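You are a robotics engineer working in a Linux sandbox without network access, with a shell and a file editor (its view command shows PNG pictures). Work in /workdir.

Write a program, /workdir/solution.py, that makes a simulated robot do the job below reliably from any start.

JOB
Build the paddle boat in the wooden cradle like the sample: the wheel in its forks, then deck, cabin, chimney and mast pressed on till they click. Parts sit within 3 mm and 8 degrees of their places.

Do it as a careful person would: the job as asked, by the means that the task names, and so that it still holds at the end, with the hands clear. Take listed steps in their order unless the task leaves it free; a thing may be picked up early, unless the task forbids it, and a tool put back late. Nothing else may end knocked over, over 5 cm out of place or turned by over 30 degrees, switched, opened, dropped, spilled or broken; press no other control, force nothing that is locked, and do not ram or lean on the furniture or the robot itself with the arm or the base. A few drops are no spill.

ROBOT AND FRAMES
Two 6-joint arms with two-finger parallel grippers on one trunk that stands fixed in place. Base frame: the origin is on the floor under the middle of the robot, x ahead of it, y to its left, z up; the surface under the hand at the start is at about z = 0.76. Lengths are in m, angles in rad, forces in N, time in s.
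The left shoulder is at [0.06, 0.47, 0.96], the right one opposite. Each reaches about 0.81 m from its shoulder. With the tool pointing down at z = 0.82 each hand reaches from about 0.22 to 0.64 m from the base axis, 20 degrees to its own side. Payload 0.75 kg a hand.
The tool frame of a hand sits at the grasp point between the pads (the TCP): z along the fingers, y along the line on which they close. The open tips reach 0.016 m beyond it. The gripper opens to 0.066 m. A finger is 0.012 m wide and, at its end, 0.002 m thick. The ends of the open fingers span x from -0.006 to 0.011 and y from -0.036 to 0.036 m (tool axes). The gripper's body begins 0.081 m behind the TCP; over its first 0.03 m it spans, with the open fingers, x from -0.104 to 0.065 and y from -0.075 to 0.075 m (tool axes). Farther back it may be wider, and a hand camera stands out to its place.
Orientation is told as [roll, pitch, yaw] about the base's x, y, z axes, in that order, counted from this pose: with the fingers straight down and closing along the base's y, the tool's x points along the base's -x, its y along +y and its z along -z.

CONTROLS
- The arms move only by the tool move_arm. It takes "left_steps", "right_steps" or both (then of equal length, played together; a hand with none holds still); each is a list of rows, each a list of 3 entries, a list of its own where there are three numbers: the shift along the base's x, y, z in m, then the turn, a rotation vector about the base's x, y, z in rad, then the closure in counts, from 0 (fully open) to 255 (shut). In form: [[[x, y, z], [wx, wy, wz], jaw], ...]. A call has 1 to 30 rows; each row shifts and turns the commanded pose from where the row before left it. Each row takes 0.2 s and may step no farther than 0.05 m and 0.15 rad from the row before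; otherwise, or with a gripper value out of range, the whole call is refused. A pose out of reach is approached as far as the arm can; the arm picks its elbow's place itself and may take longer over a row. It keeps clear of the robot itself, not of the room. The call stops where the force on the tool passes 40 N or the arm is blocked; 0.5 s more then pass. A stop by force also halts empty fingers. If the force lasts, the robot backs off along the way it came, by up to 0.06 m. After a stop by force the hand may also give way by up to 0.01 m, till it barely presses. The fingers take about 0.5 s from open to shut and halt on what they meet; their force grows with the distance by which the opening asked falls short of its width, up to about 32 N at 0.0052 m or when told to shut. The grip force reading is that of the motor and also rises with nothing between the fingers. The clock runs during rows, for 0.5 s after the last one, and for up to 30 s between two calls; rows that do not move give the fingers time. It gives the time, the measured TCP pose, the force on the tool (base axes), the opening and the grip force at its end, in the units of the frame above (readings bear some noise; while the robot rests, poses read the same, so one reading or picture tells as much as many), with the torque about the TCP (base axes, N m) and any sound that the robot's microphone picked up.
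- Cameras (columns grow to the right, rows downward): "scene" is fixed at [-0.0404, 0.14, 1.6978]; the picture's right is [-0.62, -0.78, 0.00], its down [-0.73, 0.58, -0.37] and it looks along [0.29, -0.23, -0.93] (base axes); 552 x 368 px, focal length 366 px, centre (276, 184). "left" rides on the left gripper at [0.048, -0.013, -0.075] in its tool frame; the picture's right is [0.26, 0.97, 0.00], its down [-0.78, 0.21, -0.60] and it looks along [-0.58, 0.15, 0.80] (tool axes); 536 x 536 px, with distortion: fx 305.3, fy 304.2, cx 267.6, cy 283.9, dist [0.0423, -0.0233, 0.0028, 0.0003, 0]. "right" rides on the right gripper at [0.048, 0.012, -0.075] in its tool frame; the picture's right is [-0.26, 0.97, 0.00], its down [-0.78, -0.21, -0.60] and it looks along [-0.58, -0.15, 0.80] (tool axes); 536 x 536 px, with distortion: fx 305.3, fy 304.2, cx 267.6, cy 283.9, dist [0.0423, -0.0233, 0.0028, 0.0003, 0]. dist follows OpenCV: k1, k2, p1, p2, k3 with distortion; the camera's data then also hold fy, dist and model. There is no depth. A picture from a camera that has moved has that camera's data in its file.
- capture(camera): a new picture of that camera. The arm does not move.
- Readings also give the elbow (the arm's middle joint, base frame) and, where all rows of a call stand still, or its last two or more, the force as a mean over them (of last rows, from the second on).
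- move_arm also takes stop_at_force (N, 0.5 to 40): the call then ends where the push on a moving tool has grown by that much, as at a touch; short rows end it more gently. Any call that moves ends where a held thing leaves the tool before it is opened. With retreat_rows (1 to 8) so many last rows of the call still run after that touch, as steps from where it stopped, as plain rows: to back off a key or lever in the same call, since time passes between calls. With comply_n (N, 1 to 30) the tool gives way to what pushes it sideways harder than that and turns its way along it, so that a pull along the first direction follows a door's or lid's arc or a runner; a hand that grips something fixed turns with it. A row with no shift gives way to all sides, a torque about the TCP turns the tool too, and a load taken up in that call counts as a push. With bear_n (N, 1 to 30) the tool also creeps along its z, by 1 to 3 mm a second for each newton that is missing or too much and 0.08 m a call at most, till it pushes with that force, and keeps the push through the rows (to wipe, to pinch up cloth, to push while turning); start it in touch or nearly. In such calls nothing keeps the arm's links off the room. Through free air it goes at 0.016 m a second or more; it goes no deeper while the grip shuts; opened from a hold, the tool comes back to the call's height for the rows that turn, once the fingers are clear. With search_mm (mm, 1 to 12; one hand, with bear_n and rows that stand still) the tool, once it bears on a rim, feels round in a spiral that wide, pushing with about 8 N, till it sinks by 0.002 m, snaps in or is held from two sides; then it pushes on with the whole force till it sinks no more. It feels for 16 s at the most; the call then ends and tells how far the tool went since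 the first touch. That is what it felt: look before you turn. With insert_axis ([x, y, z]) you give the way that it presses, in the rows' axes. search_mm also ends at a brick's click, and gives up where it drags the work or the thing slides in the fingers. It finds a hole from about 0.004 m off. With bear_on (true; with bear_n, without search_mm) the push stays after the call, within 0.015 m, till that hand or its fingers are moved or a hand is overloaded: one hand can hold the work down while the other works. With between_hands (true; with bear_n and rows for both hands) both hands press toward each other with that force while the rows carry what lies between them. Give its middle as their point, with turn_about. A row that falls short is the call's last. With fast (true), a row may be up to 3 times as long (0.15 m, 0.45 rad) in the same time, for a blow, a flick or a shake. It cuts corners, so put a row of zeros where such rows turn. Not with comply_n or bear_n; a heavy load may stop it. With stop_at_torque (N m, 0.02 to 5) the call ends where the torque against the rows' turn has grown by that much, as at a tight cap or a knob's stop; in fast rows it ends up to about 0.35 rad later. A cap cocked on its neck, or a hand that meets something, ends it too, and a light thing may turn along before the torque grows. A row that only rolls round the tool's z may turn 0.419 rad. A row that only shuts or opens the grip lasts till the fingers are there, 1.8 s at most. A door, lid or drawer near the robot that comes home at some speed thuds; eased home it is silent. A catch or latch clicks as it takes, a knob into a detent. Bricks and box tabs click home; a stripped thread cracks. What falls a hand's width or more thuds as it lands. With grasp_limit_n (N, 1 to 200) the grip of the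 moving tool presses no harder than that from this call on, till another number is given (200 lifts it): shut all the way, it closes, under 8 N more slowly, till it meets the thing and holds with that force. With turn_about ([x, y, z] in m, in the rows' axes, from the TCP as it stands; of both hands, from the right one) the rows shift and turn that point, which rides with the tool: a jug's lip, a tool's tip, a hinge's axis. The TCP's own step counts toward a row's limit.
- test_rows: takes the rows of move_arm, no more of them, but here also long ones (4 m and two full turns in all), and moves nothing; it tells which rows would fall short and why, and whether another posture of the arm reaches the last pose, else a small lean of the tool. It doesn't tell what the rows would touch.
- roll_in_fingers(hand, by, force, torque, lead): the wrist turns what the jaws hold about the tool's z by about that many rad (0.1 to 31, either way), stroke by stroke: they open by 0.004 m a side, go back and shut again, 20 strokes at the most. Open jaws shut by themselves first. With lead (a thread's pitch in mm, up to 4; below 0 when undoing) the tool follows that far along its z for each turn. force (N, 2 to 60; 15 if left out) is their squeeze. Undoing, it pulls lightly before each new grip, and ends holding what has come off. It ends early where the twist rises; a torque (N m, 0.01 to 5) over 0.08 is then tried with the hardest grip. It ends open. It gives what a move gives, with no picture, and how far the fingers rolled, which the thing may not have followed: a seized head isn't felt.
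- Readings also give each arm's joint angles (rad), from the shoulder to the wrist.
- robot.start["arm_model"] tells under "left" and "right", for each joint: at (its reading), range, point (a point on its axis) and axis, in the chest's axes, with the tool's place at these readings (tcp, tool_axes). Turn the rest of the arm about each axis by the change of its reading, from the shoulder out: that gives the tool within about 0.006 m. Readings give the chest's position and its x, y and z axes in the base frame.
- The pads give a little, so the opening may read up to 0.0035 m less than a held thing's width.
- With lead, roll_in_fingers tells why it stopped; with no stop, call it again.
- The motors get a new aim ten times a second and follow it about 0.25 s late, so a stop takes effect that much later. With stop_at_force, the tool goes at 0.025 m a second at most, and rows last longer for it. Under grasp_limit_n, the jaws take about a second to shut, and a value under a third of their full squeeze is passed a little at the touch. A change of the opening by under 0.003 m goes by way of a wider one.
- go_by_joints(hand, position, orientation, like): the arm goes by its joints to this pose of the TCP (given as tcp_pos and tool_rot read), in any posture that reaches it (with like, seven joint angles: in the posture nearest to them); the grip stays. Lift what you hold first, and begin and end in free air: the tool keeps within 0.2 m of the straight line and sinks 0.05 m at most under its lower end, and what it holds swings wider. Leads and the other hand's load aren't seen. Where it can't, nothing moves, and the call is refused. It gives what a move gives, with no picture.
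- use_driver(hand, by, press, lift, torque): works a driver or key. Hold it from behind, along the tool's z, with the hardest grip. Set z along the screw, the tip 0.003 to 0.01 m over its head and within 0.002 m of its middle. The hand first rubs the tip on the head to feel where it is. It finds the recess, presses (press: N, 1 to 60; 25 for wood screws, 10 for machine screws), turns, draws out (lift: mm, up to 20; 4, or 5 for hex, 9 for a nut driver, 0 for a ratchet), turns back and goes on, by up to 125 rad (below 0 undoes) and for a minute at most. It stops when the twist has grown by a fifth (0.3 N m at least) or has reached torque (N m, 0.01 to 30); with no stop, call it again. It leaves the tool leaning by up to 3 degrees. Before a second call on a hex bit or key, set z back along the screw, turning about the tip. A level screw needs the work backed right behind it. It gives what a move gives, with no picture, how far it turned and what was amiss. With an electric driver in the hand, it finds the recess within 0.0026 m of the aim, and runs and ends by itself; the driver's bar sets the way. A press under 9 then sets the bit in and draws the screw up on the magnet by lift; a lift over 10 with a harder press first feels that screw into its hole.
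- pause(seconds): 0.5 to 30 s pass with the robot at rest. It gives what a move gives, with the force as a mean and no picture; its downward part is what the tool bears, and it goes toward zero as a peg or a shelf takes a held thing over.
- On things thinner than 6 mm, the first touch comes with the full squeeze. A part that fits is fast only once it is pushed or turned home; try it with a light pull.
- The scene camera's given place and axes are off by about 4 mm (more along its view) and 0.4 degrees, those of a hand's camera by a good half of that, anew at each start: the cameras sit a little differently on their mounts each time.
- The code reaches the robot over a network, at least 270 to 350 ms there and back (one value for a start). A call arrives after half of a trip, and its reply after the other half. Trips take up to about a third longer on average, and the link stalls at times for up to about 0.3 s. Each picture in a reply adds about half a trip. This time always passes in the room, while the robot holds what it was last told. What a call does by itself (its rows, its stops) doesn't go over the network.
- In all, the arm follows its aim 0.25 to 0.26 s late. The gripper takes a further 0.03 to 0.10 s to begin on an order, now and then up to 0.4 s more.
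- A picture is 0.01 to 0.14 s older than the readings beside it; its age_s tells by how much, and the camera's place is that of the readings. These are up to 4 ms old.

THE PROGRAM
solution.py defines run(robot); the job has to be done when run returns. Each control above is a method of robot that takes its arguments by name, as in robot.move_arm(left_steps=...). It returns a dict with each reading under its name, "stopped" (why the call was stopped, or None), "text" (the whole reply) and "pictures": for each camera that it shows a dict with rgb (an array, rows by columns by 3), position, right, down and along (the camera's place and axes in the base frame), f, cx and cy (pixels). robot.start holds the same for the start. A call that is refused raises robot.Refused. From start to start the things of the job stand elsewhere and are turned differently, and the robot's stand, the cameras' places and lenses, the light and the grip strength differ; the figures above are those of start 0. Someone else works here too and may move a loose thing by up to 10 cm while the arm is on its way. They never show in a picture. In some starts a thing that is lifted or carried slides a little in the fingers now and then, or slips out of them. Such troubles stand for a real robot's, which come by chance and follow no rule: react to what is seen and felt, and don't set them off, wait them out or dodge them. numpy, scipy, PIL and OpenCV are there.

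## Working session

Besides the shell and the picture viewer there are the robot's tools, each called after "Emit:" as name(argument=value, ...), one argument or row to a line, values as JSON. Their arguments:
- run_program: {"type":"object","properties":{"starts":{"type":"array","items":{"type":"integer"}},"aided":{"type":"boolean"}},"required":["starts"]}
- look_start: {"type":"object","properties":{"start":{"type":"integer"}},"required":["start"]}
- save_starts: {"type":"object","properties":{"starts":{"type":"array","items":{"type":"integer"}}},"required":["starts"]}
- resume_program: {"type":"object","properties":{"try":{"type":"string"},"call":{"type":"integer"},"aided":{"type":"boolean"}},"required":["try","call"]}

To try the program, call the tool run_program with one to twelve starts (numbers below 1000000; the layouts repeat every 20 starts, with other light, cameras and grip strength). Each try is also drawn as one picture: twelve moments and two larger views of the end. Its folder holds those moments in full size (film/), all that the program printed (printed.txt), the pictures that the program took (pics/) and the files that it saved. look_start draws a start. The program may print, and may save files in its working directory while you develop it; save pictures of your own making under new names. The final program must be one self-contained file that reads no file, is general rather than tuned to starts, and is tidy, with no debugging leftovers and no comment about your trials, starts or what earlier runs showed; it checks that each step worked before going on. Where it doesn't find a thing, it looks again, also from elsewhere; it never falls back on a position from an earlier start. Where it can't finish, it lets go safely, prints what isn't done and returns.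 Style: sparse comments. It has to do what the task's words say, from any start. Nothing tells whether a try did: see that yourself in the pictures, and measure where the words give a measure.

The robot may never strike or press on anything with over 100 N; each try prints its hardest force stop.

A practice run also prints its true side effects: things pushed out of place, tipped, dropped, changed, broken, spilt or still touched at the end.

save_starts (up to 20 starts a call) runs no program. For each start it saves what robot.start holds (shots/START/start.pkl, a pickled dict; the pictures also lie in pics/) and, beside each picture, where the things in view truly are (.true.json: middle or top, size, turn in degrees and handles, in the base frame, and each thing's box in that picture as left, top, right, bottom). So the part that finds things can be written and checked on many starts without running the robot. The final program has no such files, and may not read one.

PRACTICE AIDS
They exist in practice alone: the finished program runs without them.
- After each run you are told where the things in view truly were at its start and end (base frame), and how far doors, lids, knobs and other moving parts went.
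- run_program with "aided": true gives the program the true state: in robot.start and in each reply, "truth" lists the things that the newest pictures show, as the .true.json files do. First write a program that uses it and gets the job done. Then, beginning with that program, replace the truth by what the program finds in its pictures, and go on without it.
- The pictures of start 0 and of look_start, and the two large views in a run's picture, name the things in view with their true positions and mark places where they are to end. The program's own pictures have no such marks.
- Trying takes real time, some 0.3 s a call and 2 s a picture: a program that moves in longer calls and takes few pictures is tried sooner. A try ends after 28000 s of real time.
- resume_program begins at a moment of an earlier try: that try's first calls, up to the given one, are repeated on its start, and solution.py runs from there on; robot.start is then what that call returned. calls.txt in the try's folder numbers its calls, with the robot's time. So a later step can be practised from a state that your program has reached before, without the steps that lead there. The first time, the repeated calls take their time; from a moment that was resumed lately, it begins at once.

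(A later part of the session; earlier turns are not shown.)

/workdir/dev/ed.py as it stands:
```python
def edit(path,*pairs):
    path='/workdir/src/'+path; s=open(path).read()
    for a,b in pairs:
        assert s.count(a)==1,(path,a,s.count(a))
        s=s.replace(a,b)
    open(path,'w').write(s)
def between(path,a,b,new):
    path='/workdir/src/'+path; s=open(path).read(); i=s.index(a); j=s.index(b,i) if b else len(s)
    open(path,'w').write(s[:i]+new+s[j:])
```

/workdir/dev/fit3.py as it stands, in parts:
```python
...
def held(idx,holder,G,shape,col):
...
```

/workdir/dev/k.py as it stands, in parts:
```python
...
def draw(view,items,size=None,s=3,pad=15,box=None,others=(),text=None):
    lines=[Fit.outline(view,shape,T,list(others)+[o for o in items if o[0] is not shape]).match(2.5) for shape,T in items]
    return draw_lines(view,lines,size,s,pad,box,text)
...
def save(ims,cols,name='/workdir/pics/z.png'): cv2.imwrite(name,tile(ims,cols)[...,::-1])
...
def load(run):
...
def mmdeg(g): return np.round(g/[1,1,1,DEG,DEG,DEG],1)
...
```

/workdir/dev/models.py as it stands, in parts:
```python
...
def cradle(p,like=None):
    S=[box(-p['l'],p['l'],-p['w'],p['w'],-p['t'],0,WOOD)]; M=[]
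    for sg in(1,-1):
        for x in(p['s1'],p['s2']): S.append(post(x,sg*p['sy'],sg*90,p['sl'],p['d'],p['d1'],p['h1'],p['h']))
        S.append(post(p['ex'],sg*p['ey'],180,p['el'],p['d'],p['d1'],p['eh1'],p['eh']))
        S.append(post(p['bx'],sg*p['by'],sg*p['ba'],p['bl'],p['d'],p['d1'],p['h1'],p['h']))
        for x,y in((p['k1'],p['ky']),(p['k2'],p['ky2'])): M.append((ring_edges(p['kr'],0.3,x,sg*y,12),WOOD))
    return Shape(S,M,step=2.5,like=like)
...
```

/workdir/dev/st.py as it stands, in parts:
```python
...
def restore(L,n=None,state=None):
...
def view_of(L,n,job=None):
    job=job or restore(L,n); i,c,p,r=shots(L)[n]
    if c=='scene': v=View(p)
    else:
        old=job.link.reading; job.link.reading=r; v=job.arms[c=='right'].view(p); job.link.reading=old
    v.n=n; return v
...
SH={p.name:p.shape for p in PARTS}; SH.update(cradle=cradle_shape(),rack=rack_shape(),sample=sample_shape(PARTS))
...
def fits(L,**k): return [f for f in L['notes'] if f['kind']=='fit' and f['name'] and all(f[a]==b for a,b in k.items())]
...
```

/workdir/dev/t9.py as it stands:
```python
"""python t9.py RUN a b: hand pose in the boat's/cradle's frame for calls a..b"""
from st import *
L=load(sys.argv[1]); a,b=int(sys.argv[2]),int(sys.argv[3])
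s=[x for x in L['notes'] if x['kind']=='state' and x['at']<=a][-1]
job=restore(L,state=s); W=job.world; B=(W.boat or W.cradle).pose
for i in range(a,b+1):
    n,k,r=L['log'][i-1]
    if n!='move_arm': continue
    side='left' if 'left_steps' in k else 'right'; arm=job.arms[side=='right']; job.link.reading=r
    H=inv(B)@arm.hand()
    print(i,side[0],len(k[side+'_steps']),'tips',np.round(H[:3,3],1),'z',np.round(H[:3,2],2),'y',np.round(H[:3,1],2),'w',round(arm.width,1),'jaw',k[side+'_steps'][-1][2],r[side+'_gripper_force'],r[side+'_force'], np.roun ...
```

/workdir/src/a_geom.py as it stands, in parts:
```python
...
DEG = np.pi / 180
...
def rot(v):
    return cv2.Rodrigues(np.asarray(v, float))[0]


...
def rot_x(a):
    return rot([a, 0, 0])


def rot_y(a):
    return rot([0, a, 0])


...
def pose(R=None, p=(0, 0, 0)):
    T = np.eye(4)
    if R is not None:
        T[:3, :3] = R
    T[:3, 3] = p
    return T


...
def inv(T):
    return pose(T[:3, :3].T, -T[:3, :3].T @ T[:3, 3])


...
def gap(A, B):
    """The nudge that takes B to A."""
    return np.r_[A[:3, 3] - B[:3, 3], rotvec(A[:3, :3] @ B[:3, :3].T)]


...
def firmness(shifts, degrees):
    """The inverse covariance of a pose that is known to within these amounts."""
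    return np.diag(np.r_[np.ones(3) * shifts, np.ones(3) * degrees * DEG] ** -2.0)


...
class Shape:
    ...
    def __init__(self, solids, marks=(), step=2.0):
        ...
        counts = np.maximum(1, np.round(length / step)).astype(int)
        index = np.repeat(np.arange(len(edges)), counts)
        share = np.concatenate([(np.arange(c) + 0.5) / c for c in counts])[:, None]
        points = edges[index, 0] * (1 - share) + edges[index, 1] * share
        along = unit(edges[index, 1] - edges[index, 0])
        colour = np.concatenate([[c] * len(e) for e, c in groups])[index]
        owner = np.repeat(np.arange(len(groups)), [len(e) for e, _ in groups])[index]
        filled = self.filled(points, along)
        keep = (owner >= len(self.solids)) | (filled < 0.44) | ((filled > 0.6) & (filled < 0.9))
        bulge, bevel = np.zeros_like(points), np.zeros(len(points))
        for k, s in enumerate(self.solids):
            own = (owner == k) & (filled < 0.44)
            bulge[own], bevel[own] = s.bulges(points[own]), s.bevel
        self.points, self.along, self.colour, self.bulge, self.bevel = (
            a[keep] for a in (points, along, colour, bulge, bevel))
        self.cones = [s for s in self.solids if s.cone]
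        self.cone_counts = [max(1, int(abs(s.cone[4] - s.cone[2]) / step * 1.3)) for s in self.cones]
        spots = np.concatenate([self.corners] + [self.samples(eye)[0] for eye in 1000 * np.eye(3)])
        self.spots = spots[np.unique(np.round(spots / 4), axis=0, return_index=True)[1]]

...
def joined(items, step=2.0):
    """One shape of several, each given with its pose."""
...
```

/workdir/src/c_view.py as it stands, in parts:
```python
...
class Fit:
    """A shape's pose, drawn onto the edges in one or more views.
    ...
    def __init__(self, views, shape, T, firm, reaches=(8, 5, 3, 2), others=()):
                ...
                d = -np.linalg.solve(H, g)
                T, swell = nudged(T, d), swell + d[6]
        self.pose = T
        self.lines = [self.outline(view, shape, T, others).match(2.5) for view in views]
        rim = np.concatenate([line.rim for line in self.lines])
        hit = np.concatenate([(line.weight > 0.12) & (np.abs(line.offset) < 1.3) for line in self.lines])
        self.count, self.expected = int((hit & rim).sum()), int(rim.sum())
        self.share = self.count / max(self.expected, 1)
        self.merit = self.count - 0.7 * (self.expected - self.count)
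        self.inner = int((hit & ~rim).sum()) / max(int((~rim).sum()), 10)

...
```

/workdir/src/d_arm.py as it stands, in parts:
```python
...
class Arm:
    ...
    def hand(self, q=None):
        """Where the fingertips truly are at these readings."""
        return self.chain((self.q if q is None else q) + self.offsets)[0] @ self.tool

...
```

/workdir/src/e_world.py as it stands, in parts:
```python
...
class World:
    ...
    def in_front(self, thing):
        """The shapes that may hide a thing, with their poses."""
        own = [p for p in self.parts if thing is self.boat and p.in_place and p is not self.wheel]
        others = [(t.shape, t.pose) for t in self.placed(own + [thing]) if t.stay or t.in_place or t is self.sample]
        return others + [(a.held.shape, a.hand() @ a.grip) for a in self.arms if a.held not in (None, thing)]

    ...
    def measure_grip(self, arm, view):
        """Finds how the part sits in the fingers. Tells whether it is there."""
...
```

View /workdir/pics/z1.png

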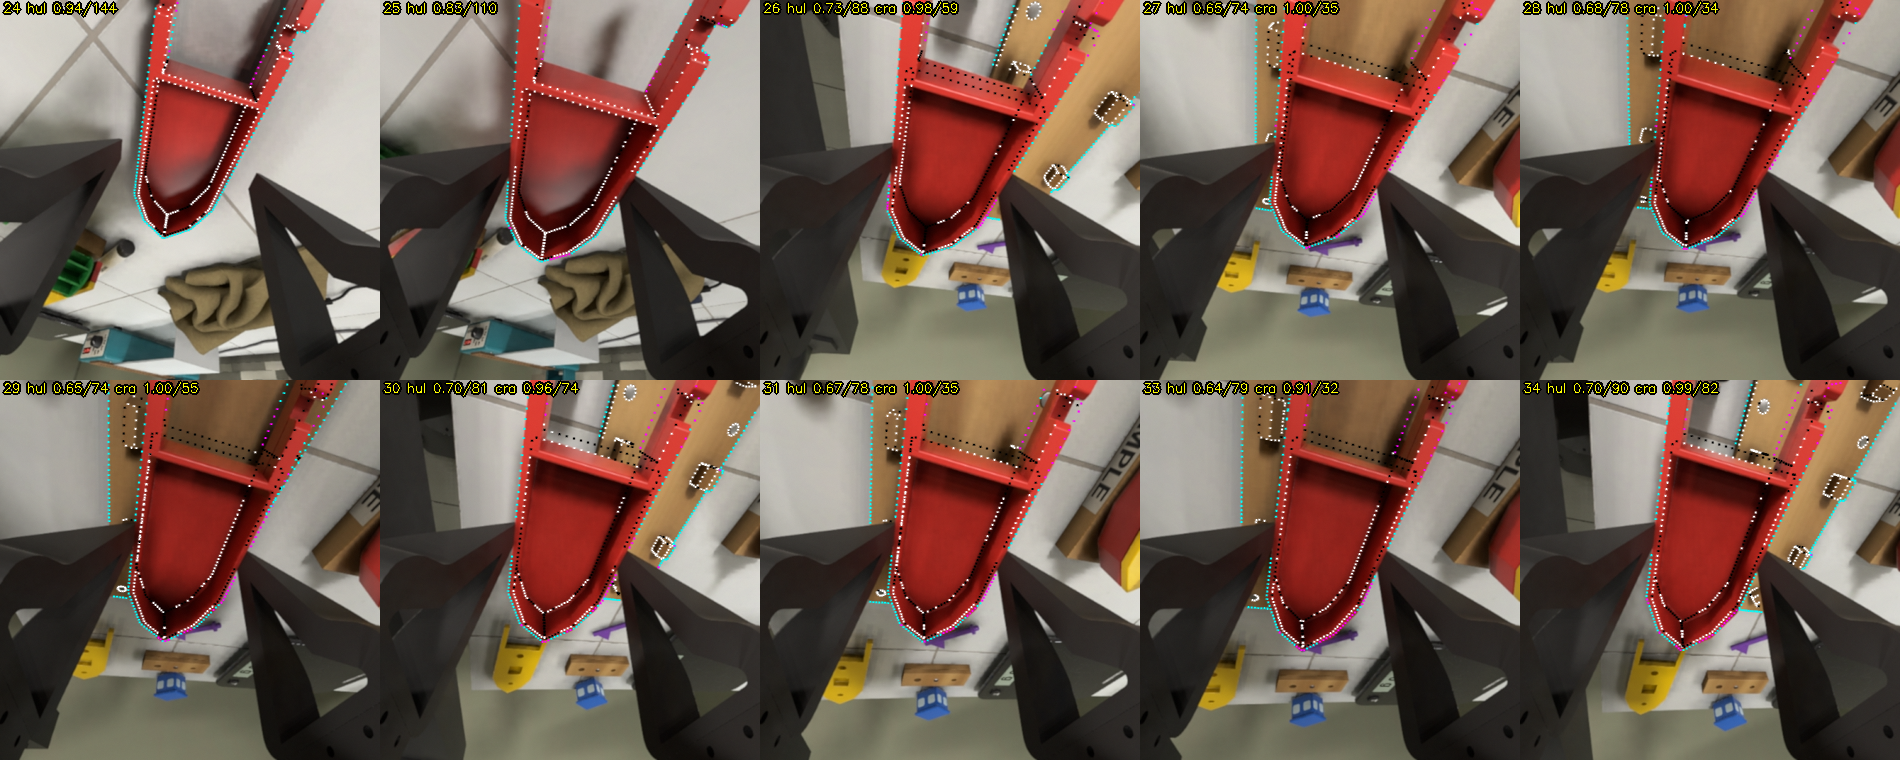

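View /workdir/pics/z.png

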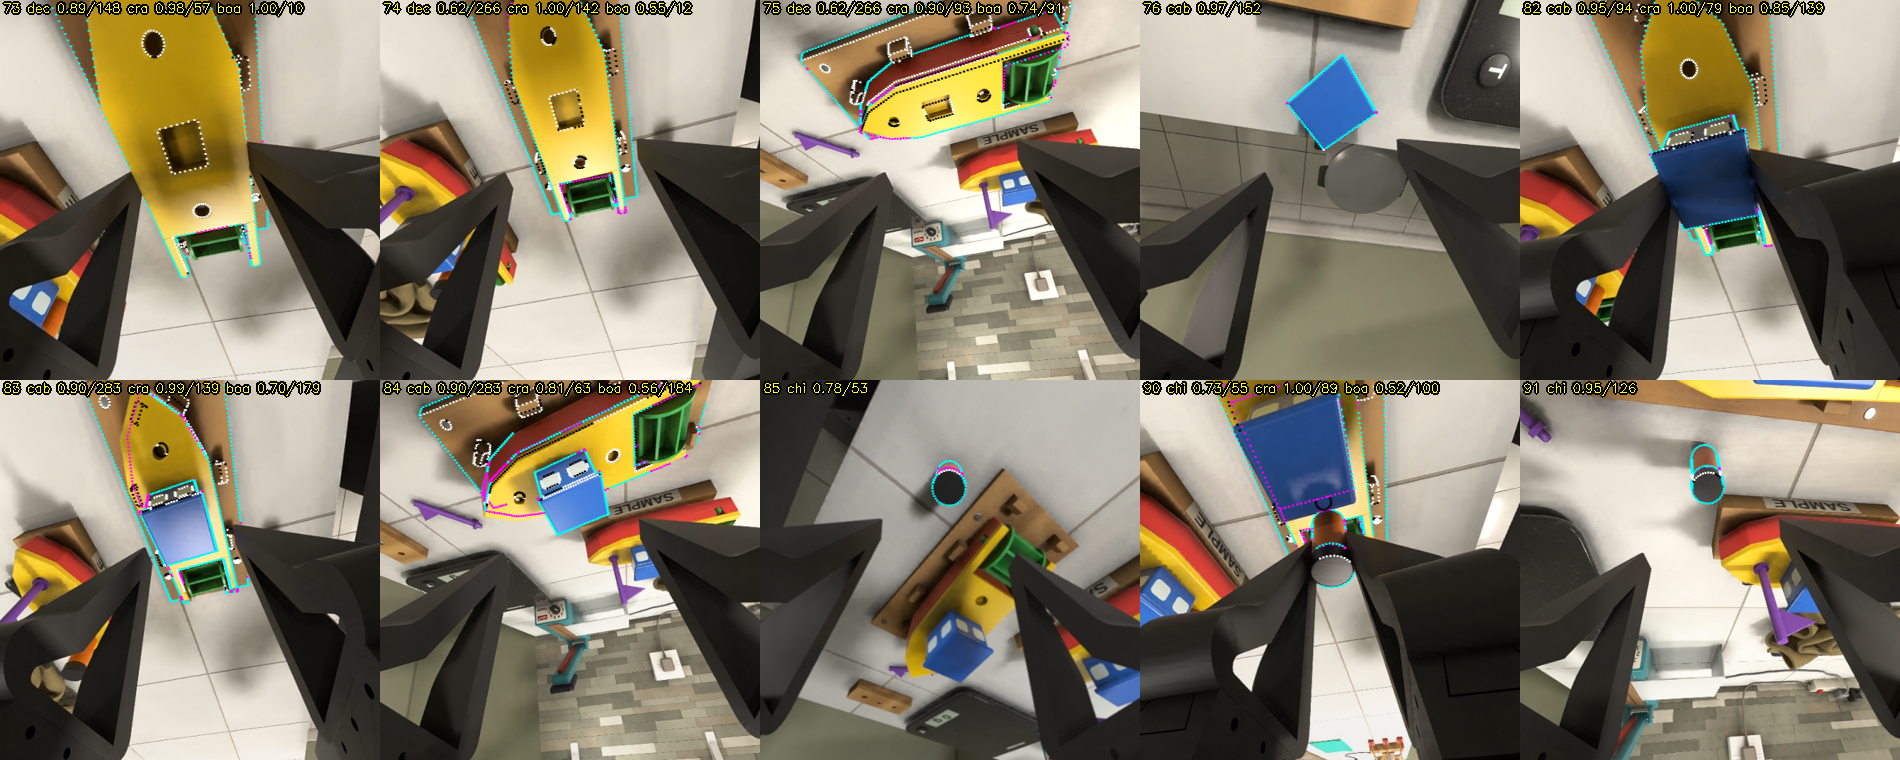

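```bash
cd /workdir/dev; python t9.py 031_start5 217 226; python t9.py 031_start5 247 257; python - <<'E'
from st import *
L=load('031_start5')
for f in fits(L):
    if f['views'][0][0] in (24,25,26) and f['name']=='hull': print(f['views'][0][0],f['caller'],round(f['share'],2),f['count'],round(f['inner'],2))
ims=[]
for n in (25,26):
    f=[f for f in fits(L) if f['views'][0][0]==n and f['name']=='hull'][0]
    v=view_of(L,n); v.pose=f['views'][0][1]
    ims.append(draw(v,[(SH['hull'],f['pose'])],800)); ims.append(draw(v,[(SH['hull'],f['start'])],800))
save(ims,4)
E
```

```text
217 r 6 tips [-5.2  2.8 53.4] z [-0.01  0.01 -1.  ] y [ 0.01 -1.   -0.01] w 52.9 jaw 255 32.6 [2.1, 2.5, -0.7] [-4.7  2.8 58.1]
218 r 6 tips [-5.4  3.  55.2] z [-0.01  0.01 -1.  ] y [ 0.01 -1.   -0.01] w 52.9 jaw 255 32.9 [-1.0, -1.2, -0.6] [-4.9  3.  59.9]
219 r 6 tips [-1.4  0.8 40. ] z [-0.01 -0.01 -1.  ] y [ 0.01 -1.    0.01] w 52.9 jaw 255 32.5 [-6.4, -10.2, 0.9] [-1.   0.8 44.7]
221 r 7 tips [-0.5  0.4 30.2] z [ 0.01 -0.01 -1.  ] y [ 0.01 -1.    0.01] w 52.9 jaw 255 33.2 [-5.2, -8.3, 4.4] [-0.1  0.5 34.9]
222 r 3 tips [-0.7  0.5 30.3] z [ 0.01 -0.01 -1.  ] y [ 0.01 -1.    0.01] w 52.9 jaw 255 32.7 [-3.2, -6.6, 0.1] [-0.3  0.6 35. ]
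223 r 5 tips [-1.   0.5 30.4] z [ 0.01 -0.01 -1.  ] y [ 0.01 -1.    0.01] w 63.7 jaw 8 0.0 [-1.1, -0.7, -0.4] [-0.6  0.6 35.1]
224 r 7 tips [-3.1  2.7 84.4] z [ 0.   -0.01 -1.  ] y [ 0.01 -1.    0.01] w 63.7 jaw 8 0.1 [0.4, 1.5, -6.9] [-2.7  2.8 89.1]
226 r 18 tips [  2.7 -37.9 114.8] z [ 0.01  0.51 -0.86] y [-1.    0.01 -0.  ] w 63.7 jaw 0 0.0 [3.6, 13.7, -1.2] [  2.7 -40.6 118.6]
247 r 6 tips [ 7.5  1.3 54.9] z [-0.02  0.01 -1.  ] y [ 0.   -1.   -0.01] w 31.9 jaw 255 32.8 [3.6, 5.9, -1.1] [ 7.5  2.  45.9]
248 r 6 tips [ 9.   0.4 54.5] z [-0.01  0.01 -1.  ] y [ 0.01 -1.   -0.01] w 31.9 jaw 255 33.3 [3.9, 8.1, -1.2] [ 9.1  1.2 45.5]
250 r 7 tips [11.4 -1.  46.2] z [ 0.  0. -1.] y [ 0.01 -1.   -0.  ] w 31.9 jaw 255 32.6 [-5.0, -8.3, 7.0] [11.7 -0.4 37.2]
251 r 3 tips [11.1 -1.2 44.9] z [ 0.  0. -1.] y [ 0.01 -1.   -0.  ] w 31.9 jaw 255 32.6 [6.6, 10.8, 1.3] [11.4 -0.6 35.9]
252 r 3 tips [11.4 -1.4 44.6] z [ 0.  0. -1.] y [ 0.01 -1.   -0.  ] w 31.9 jaw 255 32.8 [2.2, 5.3, 1.2] [11.7 -0.8 35.6]
253 r 3 tips [11.6 -1.5 44.4] z [ 0.  0. -1.] y [ 0.01 -1.   -0.  ] w 31.9 jaw 255 32.9 [4.1, 7.3, 3.0] [11.9 -0.9 35.4]
254 r 5 tips [13.5 -2.7 43.5] z [ 0.01 -0.   -1.  ] y [ 0.01 -1.    0.  ] w 42.8 jaw 89 0.1 [-1.7, -2.3, -2.0] [13.9 -2.1 34.5]
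255 r 7 tips [14.2 -4.3 96.7] z [ 0.02 -0.01 -1.  ] y [ 0.01 -1.    0.01] w 42.8 jaw 89 0.1 [0.7, 0.5, -5.9] [14.5 -3.8 87.7]
257 r 18 tips [ 15.4 -23.5 113.4] z [ 0.01  0.51 -0.86] y [-1.    0.01 -0.01] w 66.1 jaw 0 0.2 [3.9, 13.2, -2.7] [ 16.1 -19.2 105.6]
24 refit 0.94 144 0.77
25 fit_held 0.77 101 0.57
25 fit_held 0.83 110 0.79
25 fit_held 0.78 100 0.68
25 fit_held 0.77 99 0.68
25 fit_held 0.77 99 0.67
25 fit_held 0.77 99 0.65
25 fit_held 0.81 104 0.66
25 fit_held 0.55 72 0.61
25 fit_held 0.55 72 0.45
25 fit_held 0.18 25 0.19
26 fit_held 0.3 39 0.4
26 fit_held 0.65 81 0.4
26 fit_held 0.73 88 0.41
26 fit_held 0.65 82 0.39
26 fit_held 0.67 84 0.42
26 fit_held 0.73 91 0.43
26 fit_held 0.71 84 0.48
26 fit_held 0.28 38 0.22
26 fit_held 0.42 53 0.33
26 fit_held 0.27 34 0.29
```

View /workdir/pics/z.png

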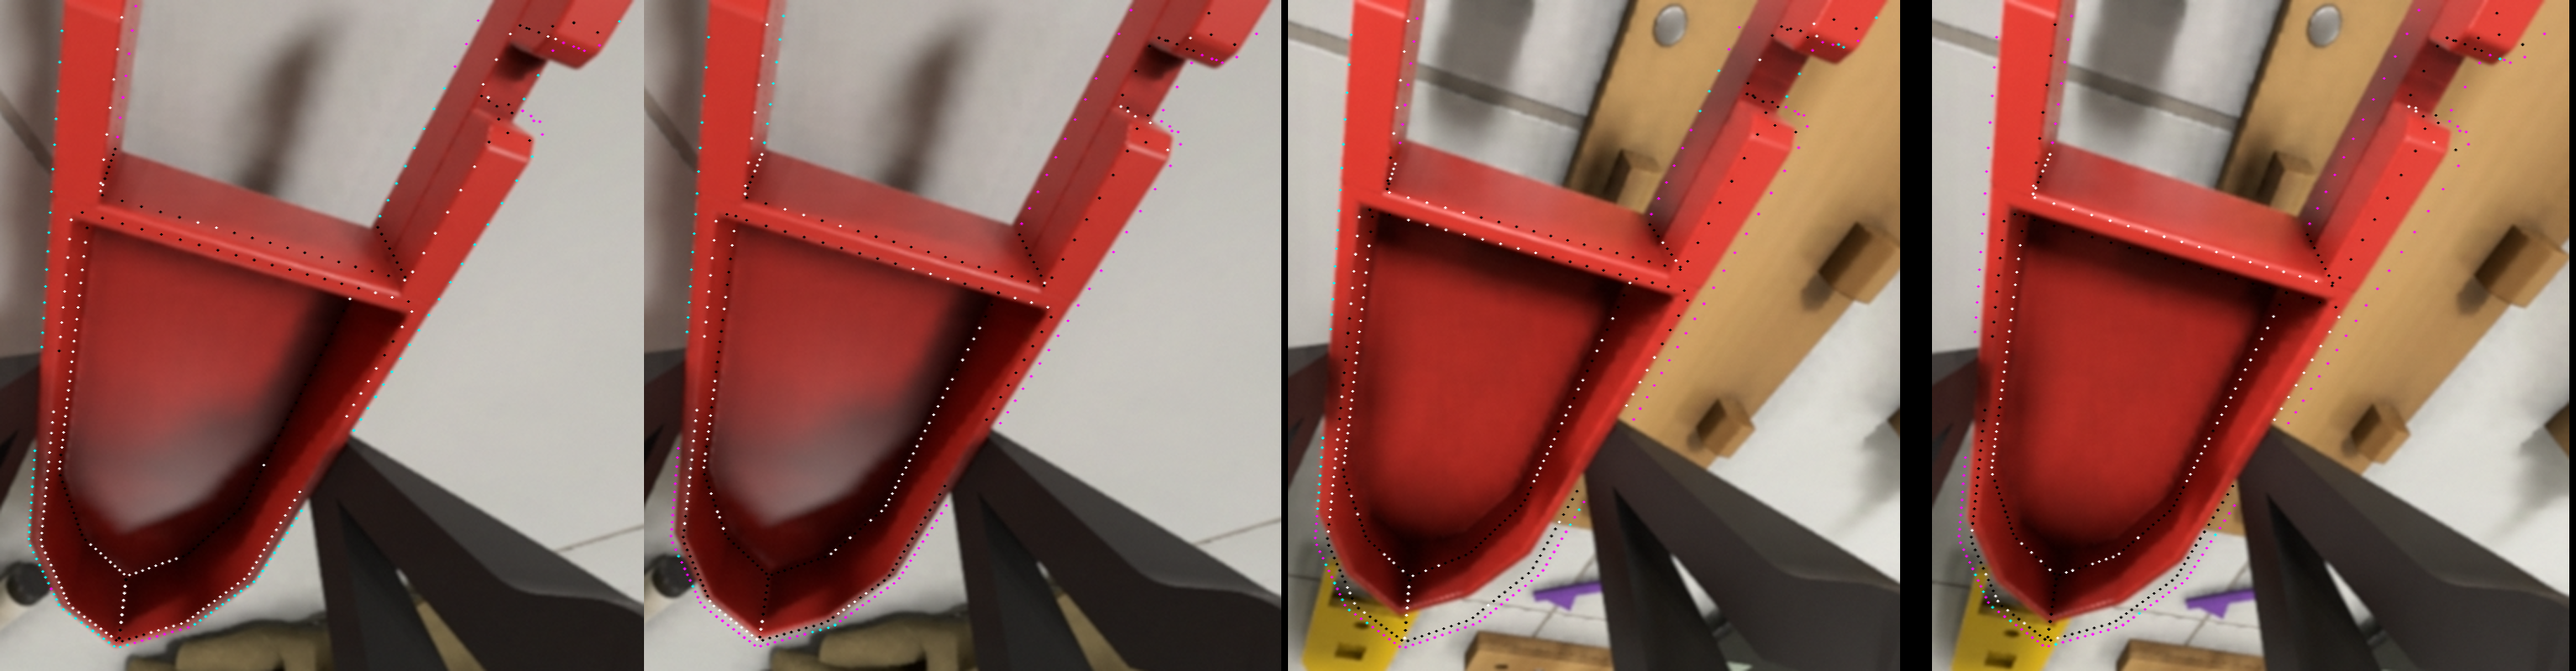

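```bash
cd /workdir/dev; python - <<'E'
from st import *
L=load('031_start5')
ims=[]
for ns,names in (((60,61),'h'),((71,),'h'),((74,75),'hd'),((80,),'hd'),((81,),'hd'),((82,),'hd'),((83,84),'hdc'),((85,),'hdc'),((90,),'hdc'),((97,),'hdc')):
    job=restore(L,ns[-1]); W=job.world
    parts=[p for p in W.parts if p.name[0] in names and p.name!='chimney']
    shape=joined([(p.shape,p.home) for p in parts]); vs=[view_of(L,n,job) for n in ns]
    oth=[(a.held.shape,a.hand()@a.grip) for a in W.arms if a.held]
    best=max((Fit(vs,shape,W.cradle.pose@pose(rot_x(a*DEG),(0,0,abs(a)*.47)),firmness(3,5),(10,7,5,3,2),oth+[(SH['cradle'],W.cradle.pose)]) for a in (0,6,-6,12,-12)),key=lambda f:f.merit)
    print(ns,mmdeg(gap(inv(W.cradle.pose)@best.pose,np.eye(4))),round(best.share,2),best.count)
    if len(ns)==2 and names!='h': ims+=[draw(v,[(shape,best.pose)],480) for v in vs]
save(ims,4)
E
ls ../runs/031_start5/film
```

```text
(60, 61) [-0.4 -0.1 -0.7 -0.2  0.2 -0.2] 0.77 314
(71,) [-0.4  0.4 -0.8  0.1 -0.4 -0.3] 0.96 88
(74, 75) [-0.4 -0.8  0.  -0.5 -0.  -0.2] 0.81 635
(80,) [0. 0. 0. 0. 0. 0.] 0.0 0
(81,) [-0.6  0.9  0.5  2.6  0.8  0. ] 0.88 140
(82,) [-0.1 -0.6 -0.  -0.3  0.  -0.2] 0.86 155
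(83, 84) [ 9.2  1.6  5.2 -0.  -8.3  3.1] 0.85 812
(85,) [ 9.2  1.9  5.6 -0.4 -7.8  3.2] 0.83 372
(90,) [ 0.   0.8  1.9 -0.2 -0.7  2.2] 0.64 101
(97,) [-0.3  0.9  1.2 -0.2 -0.4  2.2] 0.68 116
00_0s.png
01_22s.png
02_52s.png
03_108s.png
04_151s.png
05_196s.png
06_261s.png
07_325s.png
08_408s.png
09_513s.png
10_672s.png
11_826s.png
```

View /workdir/pics/z.png

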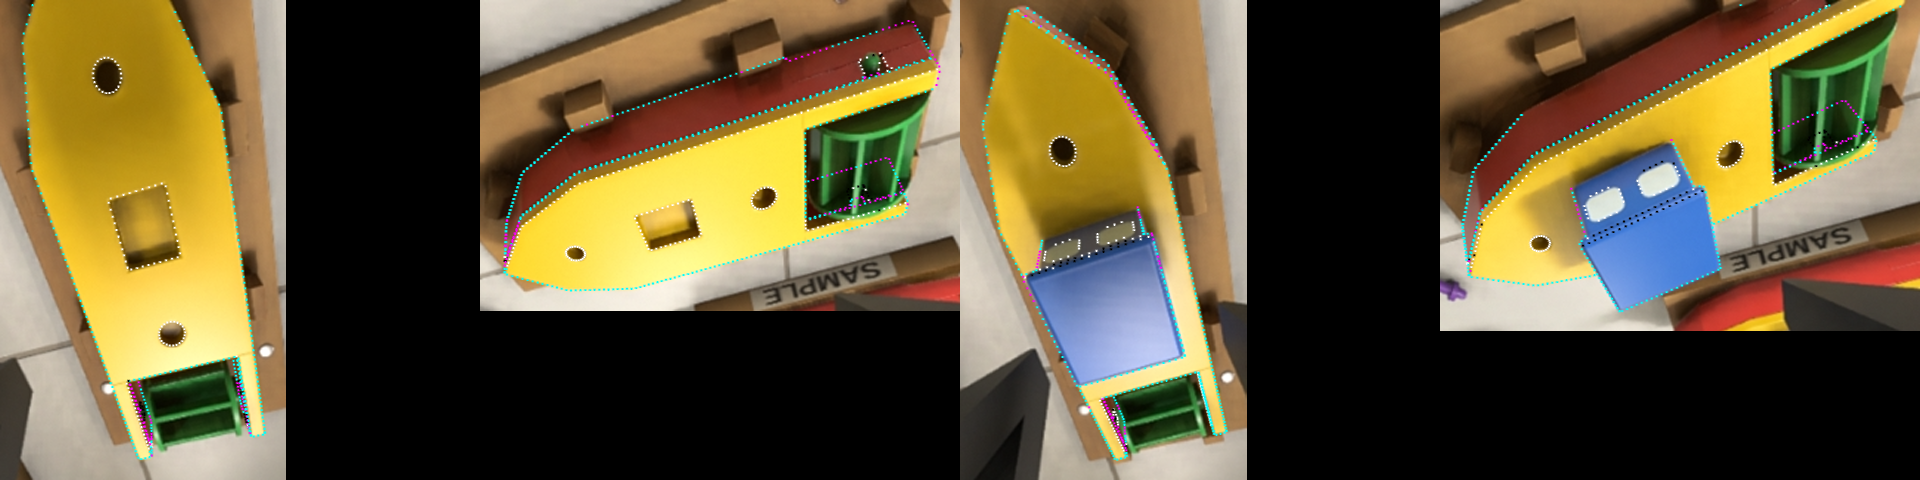

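```bash
cd /workdir/dev; python t9.py 031_start6 220 228; python t9.py 031_start6 264 292; cat > t12.py <<'E'
"""python t12.py RUN "[((pics),letters),...]" : free fits of the boat"""
from st import *
L=load(sys.argv[1]); ims=[]
for ns,names in eval(sys.argv[2]):
    job=restore(L,ns[-1]); W=job.world
    parts=[p for p,c in zip(W.parts,'hwdcim') if c in names]
    shape=joined([(p.shape,p.home) for p in parts]); vs=[view_of(L,n,job) for n in ns]
    oth=[(a.held.shape,a.hand()@a.grip) for a in W.arms if a.held]
    best=max((Fit(vs,shape,W.cradle.pose@pose(rot_x(a*DEG)@rot_y(b*DEG),(-b,0,abs(a)*.47+abs(b)*.6)),firmness(3,5),(10,7,5,3,2),oth+[(SH['cradle'],W.cradle.pose)]) for a,b in ((0,0),(6,0),(-6,0),(0,-6),(0,6))),key=lambda f:f.merit)
    print(ns,mmdeg(gap(inv(W.cradle.pose)@best.pose,np.eye(4))),round(best.share,2),best.count)
    ims+=[draw(v,[(shape,best.pose)],380,box=(0,0,536,536)) for v in vs]
save(ims,5)
E
python t12.py 031_start6 "[((69,),'hwdc'),((70,71),'hwdci'),((81,),'hwdci'),((82,),'hwdci'),((83,),'hwdci'),((85,),'hwdci'),((86,),'hwdci'),((87,88),'hwdci')]"
```

```text
220 r 6 tips [-25.4   1.   66.1] z [-0.17 -0.01 -0.99] y [ 0.01 -1.    0.01] w 17.4 jaw 255 20.4 [-5.5, -8.6, -1.8] [-27.3   1.3  45.8]
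222 r 7 tips [-24.8   0.7  55.4] z [-0.16 -0.02 -0.99] y [ 0.   -1.    0.02] w 17.4 jaw 255 19.7 [-3.3, -3.7, 4.2] [-26.6   0.8  35.1]
223 r 3 tips [-24.8   0.8  55.3] z [-0.16 -0.02 -0.99] y [ 0.   -1.    0.02] w 17.4 jaw 255 20.2 [-2.2, -2.4, 1.6] [-26.6   0.9  35. ]
224 r 3 tips [-23.4   0.7  54.7] z [-0.15 -0.02 -0.99] y [ 0.   -1.    0.02] w 17.4 jaw 255 20.2 [-9.0, -14.0, 2.0] [-25.1   0.9  34.4]
225 r 5 tips [-23.3   0.7  54.5] z [-0.15 -0.02 -0.99] y [ 0.   -1.    0.02] w 27.7 jaw 147 0.0 [5.8, 6.8, -0.3] [-25.    0.9  34.2]
226 r 7 tips [-14.8   2.1 105.3] z [-0.16 -0.02 -0.99] y [ 0.   -1.    0.02] w 27.7 jaw 147 0.0 [-2.3, -2.3, -7.5] [-16.4   2.2  85. ]
228 r 18 tips [-23.2 -20.4 116.3] z [ 0.05  0.5  -0.86] y [-1.    0.09 -0.01] w 65.6 jaw 0 0.0 [7.6, 16.0, -1.3] [-21.6 -11.5  98. ]
264 r 6 tips [49.7  0.2 95.7] z [-0.05  0.01 -1.  ] y [ 0.   -1.   -0.01] w 5.7 jaw 255 20.0 [1.3, 1.6, -1.4] [47.2  0.9 47.7]
265 r 6 tips [50.  -0.1 95.7] z [-0.05  0.01 -1.  ] y [ 0.01 -1.   -0.01] w 5.7 jaw 255 19.9 [2.9, 3.9, 1.1] [47.6  0.5 47.7]
266 r 6 tips [49.3  0.9 95.7] z [-0.05  0.02 -1.  ] y [ 0.01 -1.   -0.02] w 5.7 jaw 255 20.1 [0.9, 2.8, 0.5] [46.8  1.7 47.7]
268 r 7 tips [48.5  1.7 90.4] z [-0.05  0.01 -1.  ] y [ 0.   -1.   -0.01] w 5.7 jaw 255 19.9 [-2.2, -1.5, 11.0] [46.   2.5 42.4]
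269 r 3 tips [48.7  1.4 90.2] z [-0.05  0.01 -1.  ] y [ 0.   -1.   -0.01] w 5.7 jaw 255 19.8 [5.2, 6.5, 4.3] [46.2  2.2 42.2]
270 r 5 tips [47.   5.7 78.6] z [-0.07  0.02 -1.  ] y [ 0.   -1.   -0.02] w 5.8 jaw 255 20.6 [-0.5, 0.8, 4.0] [43.5  6.8 30.6]
271 r 3 tips [46.9  5.2 78.5] z [-0.07  0.02 -1.  ] y [ 0.   -1.   -0.02] w 5.7 jaw 255 20.7 [2.1, 3.6, 11.0] [43.4  6.2 30.5]
272 r 3 tips [48.2  4.1 77.3] z [-0.07  0.02 -1.  ] y [ 0.   -1.   -0.02] w 5.7 jaw 255 19.8 [5.6, 5.8, 16.3] [44.8  5.  29.4]
274 r 5 tips [49.2  4.  92.3] z [-0.05  0.01 -1.  ] y [ 0.   -1.   -0.01] w 5.7 jaw 255 20.0 [-1.4, -2.8, -7.7] [46.5  4.7 44.3]
275 r 2 tips [ 52.3  -0.2 100.3] z [-0.    0.01 -1.  ] y [ 0.02 -1.   -0.01] w 5.7 jaw 255 20.3 [-9.4, -13.8, -2.9] [52.   0.6 52.3]
277 r 6 tips [ 51.8   1.2 100.9] z [-0.    0.02 -1.  ] y [ 0.03 -1.   -0.02] w 5.7 jaw 255 20.1 [-0.8, 1.0, -0.3] [51.5  2.3 52.9]
278 r 6 tips [ 51.8   2.7 101.4] z [-0.    0.03 -1.  ] y [ 0.02 -1.   -0.03] w 5.7 jaw 255 20.3 [-3.0, -2.9, -1.9] [51.5  4.2 53.4]
279 r 6 tips [ 50.7   3.8 101.9] z [-0.01  0.03 -1.  ] y [ 0.02 -1.   -0.03] w 5.7 jaw 255 20.3 [-3.5, -4.4, -3.2] [50.1  5.5 53.9]
280 r 6 tips [ 49.6   3.7 102.2] z [-0.01  0.03 -1.  ] y [ 0.02 -1.   -0.03] w 5.7 jaw 255 19.4 [1.6, 1.4, -2.5] [48.8  5.4 54.2]
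281 r 6 tips [ 50.3   3.2 102.5] z [-0.01  0.03 -1.  ] y [ 0.02 -1.   -0.03] w 5.7 jaw 255 20.5 [0.9, 2.1, -1.7] [49.7  4.9 54.5]
283 r 7 tips [52.1  2.  81.5] z [ 0.02  0.01 -1.  ] y [ 0.03 -1.   -0.01] w 5.7 jaw 255 20.3 [-1.2, -1.6, 3.2] [52.8  2.6 33.4]
284 r 3 tips [52.7  1.6 80.3] z [ 0.02  0.01 -1.  ] y [ 0.03 -1.   -0.01] w 5.7 jaw 255 20.3 [7.5, 9.4, 1.0] [53.4  2.1 32.2]
285 r 3 tips [53.7  0.4 79.4] z [ 0.02  0.01 -1.  ] y [ 0.03 -1.   -0.01] w 5.7 jaw 255 19.8 [6.4, 7.1, 2.0] [54.5  0.8 31.3]
286 r 3 tips [54.5 -0.4 78.1] z [ 0.02  0.   -1.  ] y [ 0.03 -1.   -0.  ] w 5.7 jaw 255 20.5 [0.4, -0.4, 1.9] [55.5 -0.1 30. ]
287 r 3 tips [54.7 -0.6 77.7] z [ 0.02  0.   -1.  ] y [ 0.03 -1.   -0.  ] w 5.7 jaw 255 19.3 [4.1, 5.8, 8.8] [55.7 -0.3 29.6]
289 r 5 tips [54.9 -1.  77. ] z [ 0.02  0.   -1.  ] y [ 0.03 -1.   -0.  ] w 17.4 jaw 189 0.0 [-2.5, -5.2, -4.0] [56.  -0.8 28.9]
290 r 7 tips [ 52.2  -0.1 133.9] z [ 0.02  0.   -1.  ] y [ 0.03 -1.   -0.  ] w 17.4 jaw 189 0.0 [-1.3, -1.7, -6.9] [53.   0.3 85.8]
292 r 20 tips [ 38.6 -25.5 128.8] z [ 0.08  0.5  -0.86] y [-0.99  0.16  0.  ] w 65.3 jaw 0 0.1 [6.8, 12.9, -0.9] [42.5 -1.5 87.3]
(69,) [-0.7 -0.4 -0.  -0.3 -0.   0.3] 0.91 141
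(70, 71) [-0.3 -0.9 -0.2 -0.4 -0.   0.2] 0.9 856
(81,) [-0.2 -1.2  0.3 -0.4  0.1  0.2] 0.83 257
(82,) [-0.2 -0.8 -0.3 -0.5  0.2  0.2] 0.83 271
(83,) [-1.   0.2 -0.2 -0.6  0.2  0.8] 0.81 241
(85,) [-0.8 -0.2 -0.1 -1.   0.   1. ] 0.84 277
(86,) [-0.7  0.3  0.1 -0.4  0.4  0.7] 0.84 239
(87, 88) [-0.7 -0.1  0.  -0.6 -0.1  0.7] 0.84 756
```

View /workdir/pics/z.png

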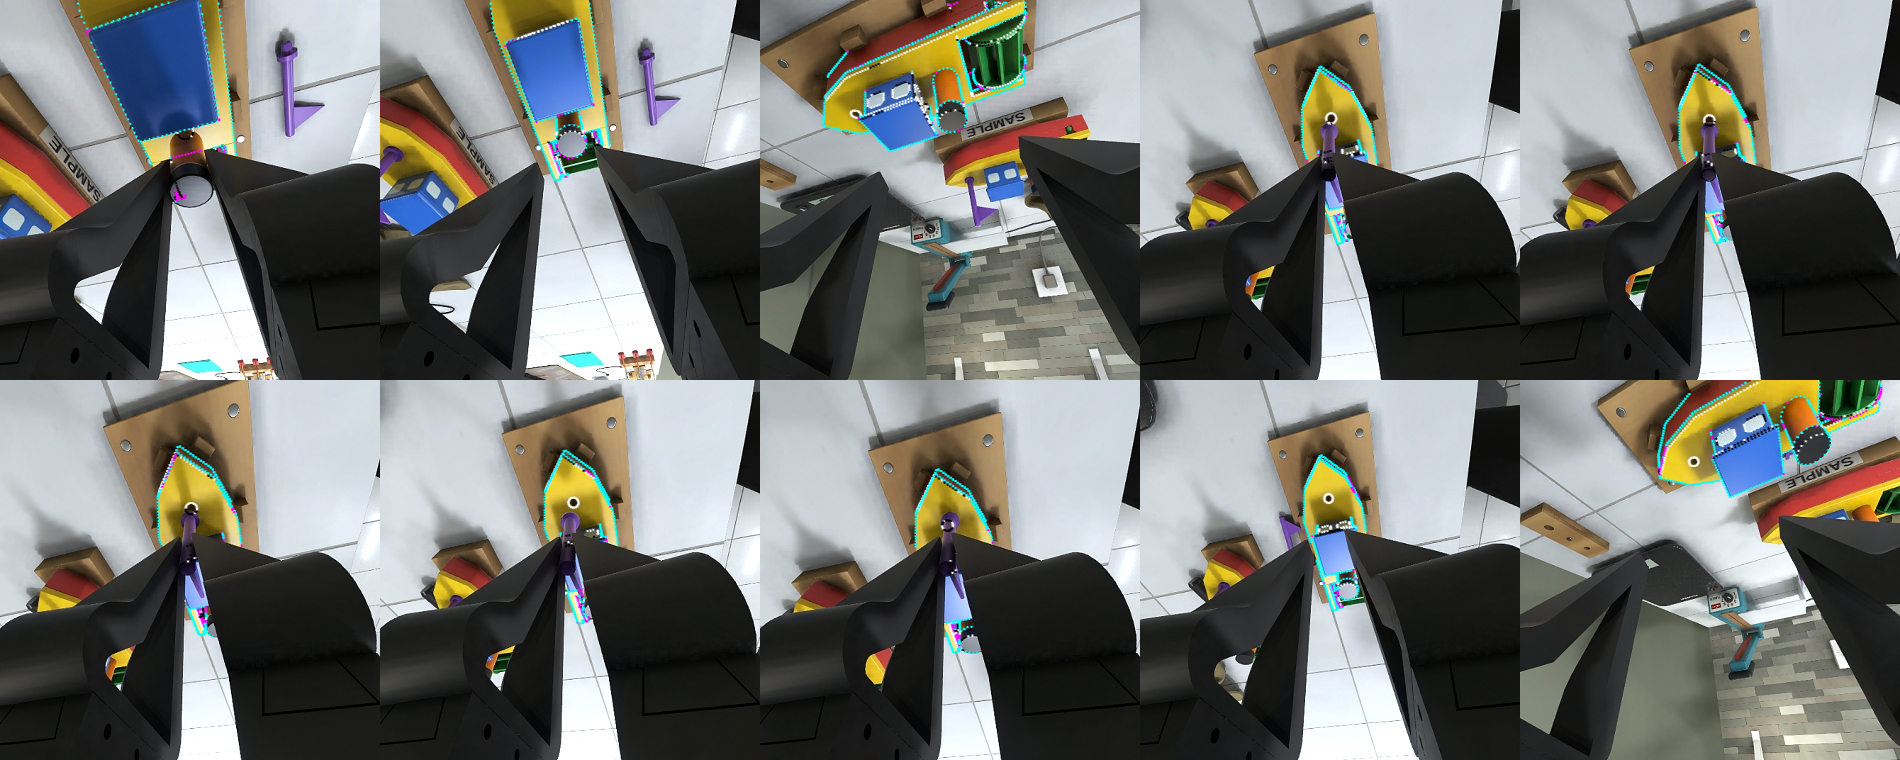

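```bash
cd /workdir/dev; cp -r ../src ../keep/src031; python - <<'E'
from ed import *
edit('a_geom.py',("(filled < 0.44) | ((filled","(filled < 0.47) | ((filled"),("(owner == k) & (filled < 0.44)","(owner == k) & (filled < 0.47)"))
edit('c_view.py',("""        self.merit = self.count - 0.7 * (self.expected - self.count)
""","""        self.merit = float(np.where(rim, np.where(hit, 1, -0.7), np.where(hit, 0.4, -0.2)).sum())
"""))
E
cat > t13.py <<'E'
"""python t13.py RUN part [pics]: measure_grip again on the logged pictures"""
from st import *
for run in sys.argv[1].split(','):
  L=load(run); ims=[]; last=None
  ns=sorted({f['views'][0][0] for f in fits(L) if f['caller']=='fit_held' and f['name'] in sys.argv[2].split(',')})
  if len(sys.argv)>3: ns=eval('list('+sys.argv[3]+')')
  for n in ns:
    job=restore(L,n); W=job.world; v=view_of(L,n,job); arm=v.arm
    if not arm.held: last=None; continue
    if last and last[0]==arm.held.name and last[3]==n-1: arm.grip,arm.taken=last[1:3]
    before=arm.grip; taken=arm.taken
    ok=W.measure_grip(arm,v); f=Fit([v],arm.held.shape,arm.hand(v.q)@arm.grip,firmness(.01,.01),(2,),W.in_front(arm.held))
    last=(arm.held.name,arm.grip,arm.taken,n)
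    print(run,n,arm.held.name,ok,mmdeg(gap(arm.grip,before)),round(f.share,2),round(f.inner,2),'SLID' if arm.taken is not taken else '')
    ims.append(draw(v,[(arm.held.shape,f.pose)],380))
save(ims[:10],5)
E
python t13.py 031_start5 hull
```

```text
031_start5 25 hull True [ 0.  -0.1  1.5  0.1  1.  -0.4] 0.87 0.78 
031_start5 26 hull True [ 1.2 -1.   2.9  2.8  1.3 -0.4] 0.71 0.45 SLID
031_start5 27 hull False [ 0.  0.  0.  0. -0.  0.] 0.04 0.18 
031_start5 28 hull False [ 0.  0.  0.  0. -0.  0.] 0.04 0.19 
031_start5 29 hull False [ 0.  0.  0.  0. -0.  0.] 0.37 0.23 
031_start5 30 hull True [-1.6 -1.9  0.8  5.5 -4.8 -0.8] 0.64 0.27 SLID
031_start5 31 hull True [-1.2 -0.6  2.  -0.  -2.8 -0.3] 0.69 0.54 SLID
031_start5 32 hull True [-0.  -0.   0.1  0.   0.1 -0. ] 0.69 0.57 
031_start5 33 hull True [-2.1  0.2 -0.  -0.6 -5.  -0.1] 0.75 0.6 
031_start5 34 hull True [0.1 0.  0.2 0.1 0.1 0. ] 0.77 0.56 
031_start5 35 hull True [-0.1 -0.2 -0.3  0.1 -0.2  0. ] 0.78 0.56 
031_start5 36 hull True [ 0.   0.2  0.2 -0.3  0.1 -0. ] 0.78 0.54 
031_start5 37 hull True [-0. -0. -0.  0.  0. -0.] 0.78 0.54 
031_start5 38 hull True [-2.1  0.1 -0.3 -0.3 -4.9  0.1] 0.74 0.62 
031_start5 39 hull True [-0.  -0.  -0.1  0.1 -0.1  0.1] 0.78 0.54 
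031_start5 40 hull True [-0.  -0.1 -0.2 -0.  -0.2  0. ] 0.72 0.64 
031_start5 41 hull True [ 0.   0.1  0.1 -0.1  0.1 -0.1] 0.75 0.63 
031_start5 42 hull True [-1.5  0.2 -0.6 -0.2 -3.7  0.1] 0.69 0.52 
031_start5 47 hull True [-1.2  0.4 -0.4 -0.7 -0.2 -0.2] 0.93 0.74 
031_start5 48 hull True [ 0.1 -0.2  0.   0.4  0.1  0. ] 0.93 0.66 
031_start5 49 hull True [ 0.1 -0.   0.  -0.1  0.1 -0. ] 0.92 0.76 
031_start5 50 hull True [ 0. -0. -0.  0.  0. -0.] 0.91 0.74 
```

```bash
cd /workdir/dev; python - <<'E'
from st import *
L=load('031_start5'); ims=[]
rng=np.random.default_rng(0)
for n in (25,26,27,30,47):
    job=restore(L,n); W=job.world; v=view_of(L,n,job); arm=v.arm; hand=arm.hand(v.q)
    if n in (25,47): G=arm.taken
    fs=[]
    for k in range(60):
        d=np.r_[rng.normal(0,4),0,rng.normal(0,4),0,rng.normal(0,4)*DEG,0]
        S=pose(rot(d[3:]),d[:3])@G
        fs.append(Fit([v],arm.held.shape,hand@S,firmness(10,10),(16,11,7,5,3,2),()))
    fs.sort(key=lambda f:-f.merit)
    for f in fs[:1]+fs[4:5]+fs[12:13]:
        D=inv(hand)@f.pose@inv(G)
        print(n,mmdeg(gap(D,np.eye(4))),round(f.share,2),round(f.inner,2),round(f.merit))
    ims.append(draw(v,[(arm.held.shape,fs[0].pose)],530,box=(0,0,536,536)))
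    print(np.round(inv(G)[:3,3],1), arm.width, np.round(arm.mount[:3,3],1))
save(ims[:3],3)
E
```

```text
25 [-0.3  0.   2.  -0.7  0.8 -0.2] 0.91 0.86 232
25 [-0.3  0.   2.  -0.7  0.8 -0.2] 0.91 0.85 231
25 [-0.3  0.   2.  -0.7  0.8 -0.2] 0.91 0.85 230
[-2.4  0.  15. ] 53.0 [ 47.9 -13.  -95.8]
26 [ 0.5  0.   5.9 -0.3  1.8 -0.2] 0.97 0.62 208
26 [ 0.5  0.1  5.9 -0.3  1.8 -0.2] 0.97 0.62 208
26 [ 0.5  0.1  5.9 -0.3  1.8 -0.2] 0.97 0.62 208
[-2.4  0.  15. ] 52.8 [ 47.9 -13.  -95.8]
27 [ 1.7 -0.1 11.2 -0.3  3.  -0.2] 0.93 0.76 224
27 [ 1.7 -0.1 11.2 -0.3  3.  -0.2] 0.93 0.76 223
27 [ 1.7 -0.1 11.2 -0.3  3.  -0.2] 0.93 0.75 222
[-2.4  0.  15. ] 52.8 [ 47.9 -13.  -95.8]
30 [-0.2  0.1 11.2 -0.6 -5.4 -0.4] 0.95 0.67 215
30 [-0.2  0.1 11.2 -0.6 -5.4 -0.4] 0.94 0.67 214
30 [-0.2  0.1 11.2 -0.6 -5.4 -0.4] 0.95 0.66 213
[-2.4  0.  15. ] 52.8 [ 47.9 -13.  -95.8]
47 [-1.2  0.2 -0.4 -0.7 -0.2 -0.2] 0.93 0.75 220
47 [-1.2  0.2 -0.4 -0.7 -0.2 -0.2] 0.93 0.75 220
47 [-1.2  0.2 -0.4 -0.7 -0.2 -0.2] 0.93 0.75 220
[-2.   0.  15.8] 52.8 [ 47.9 -13.  -95.8]
```

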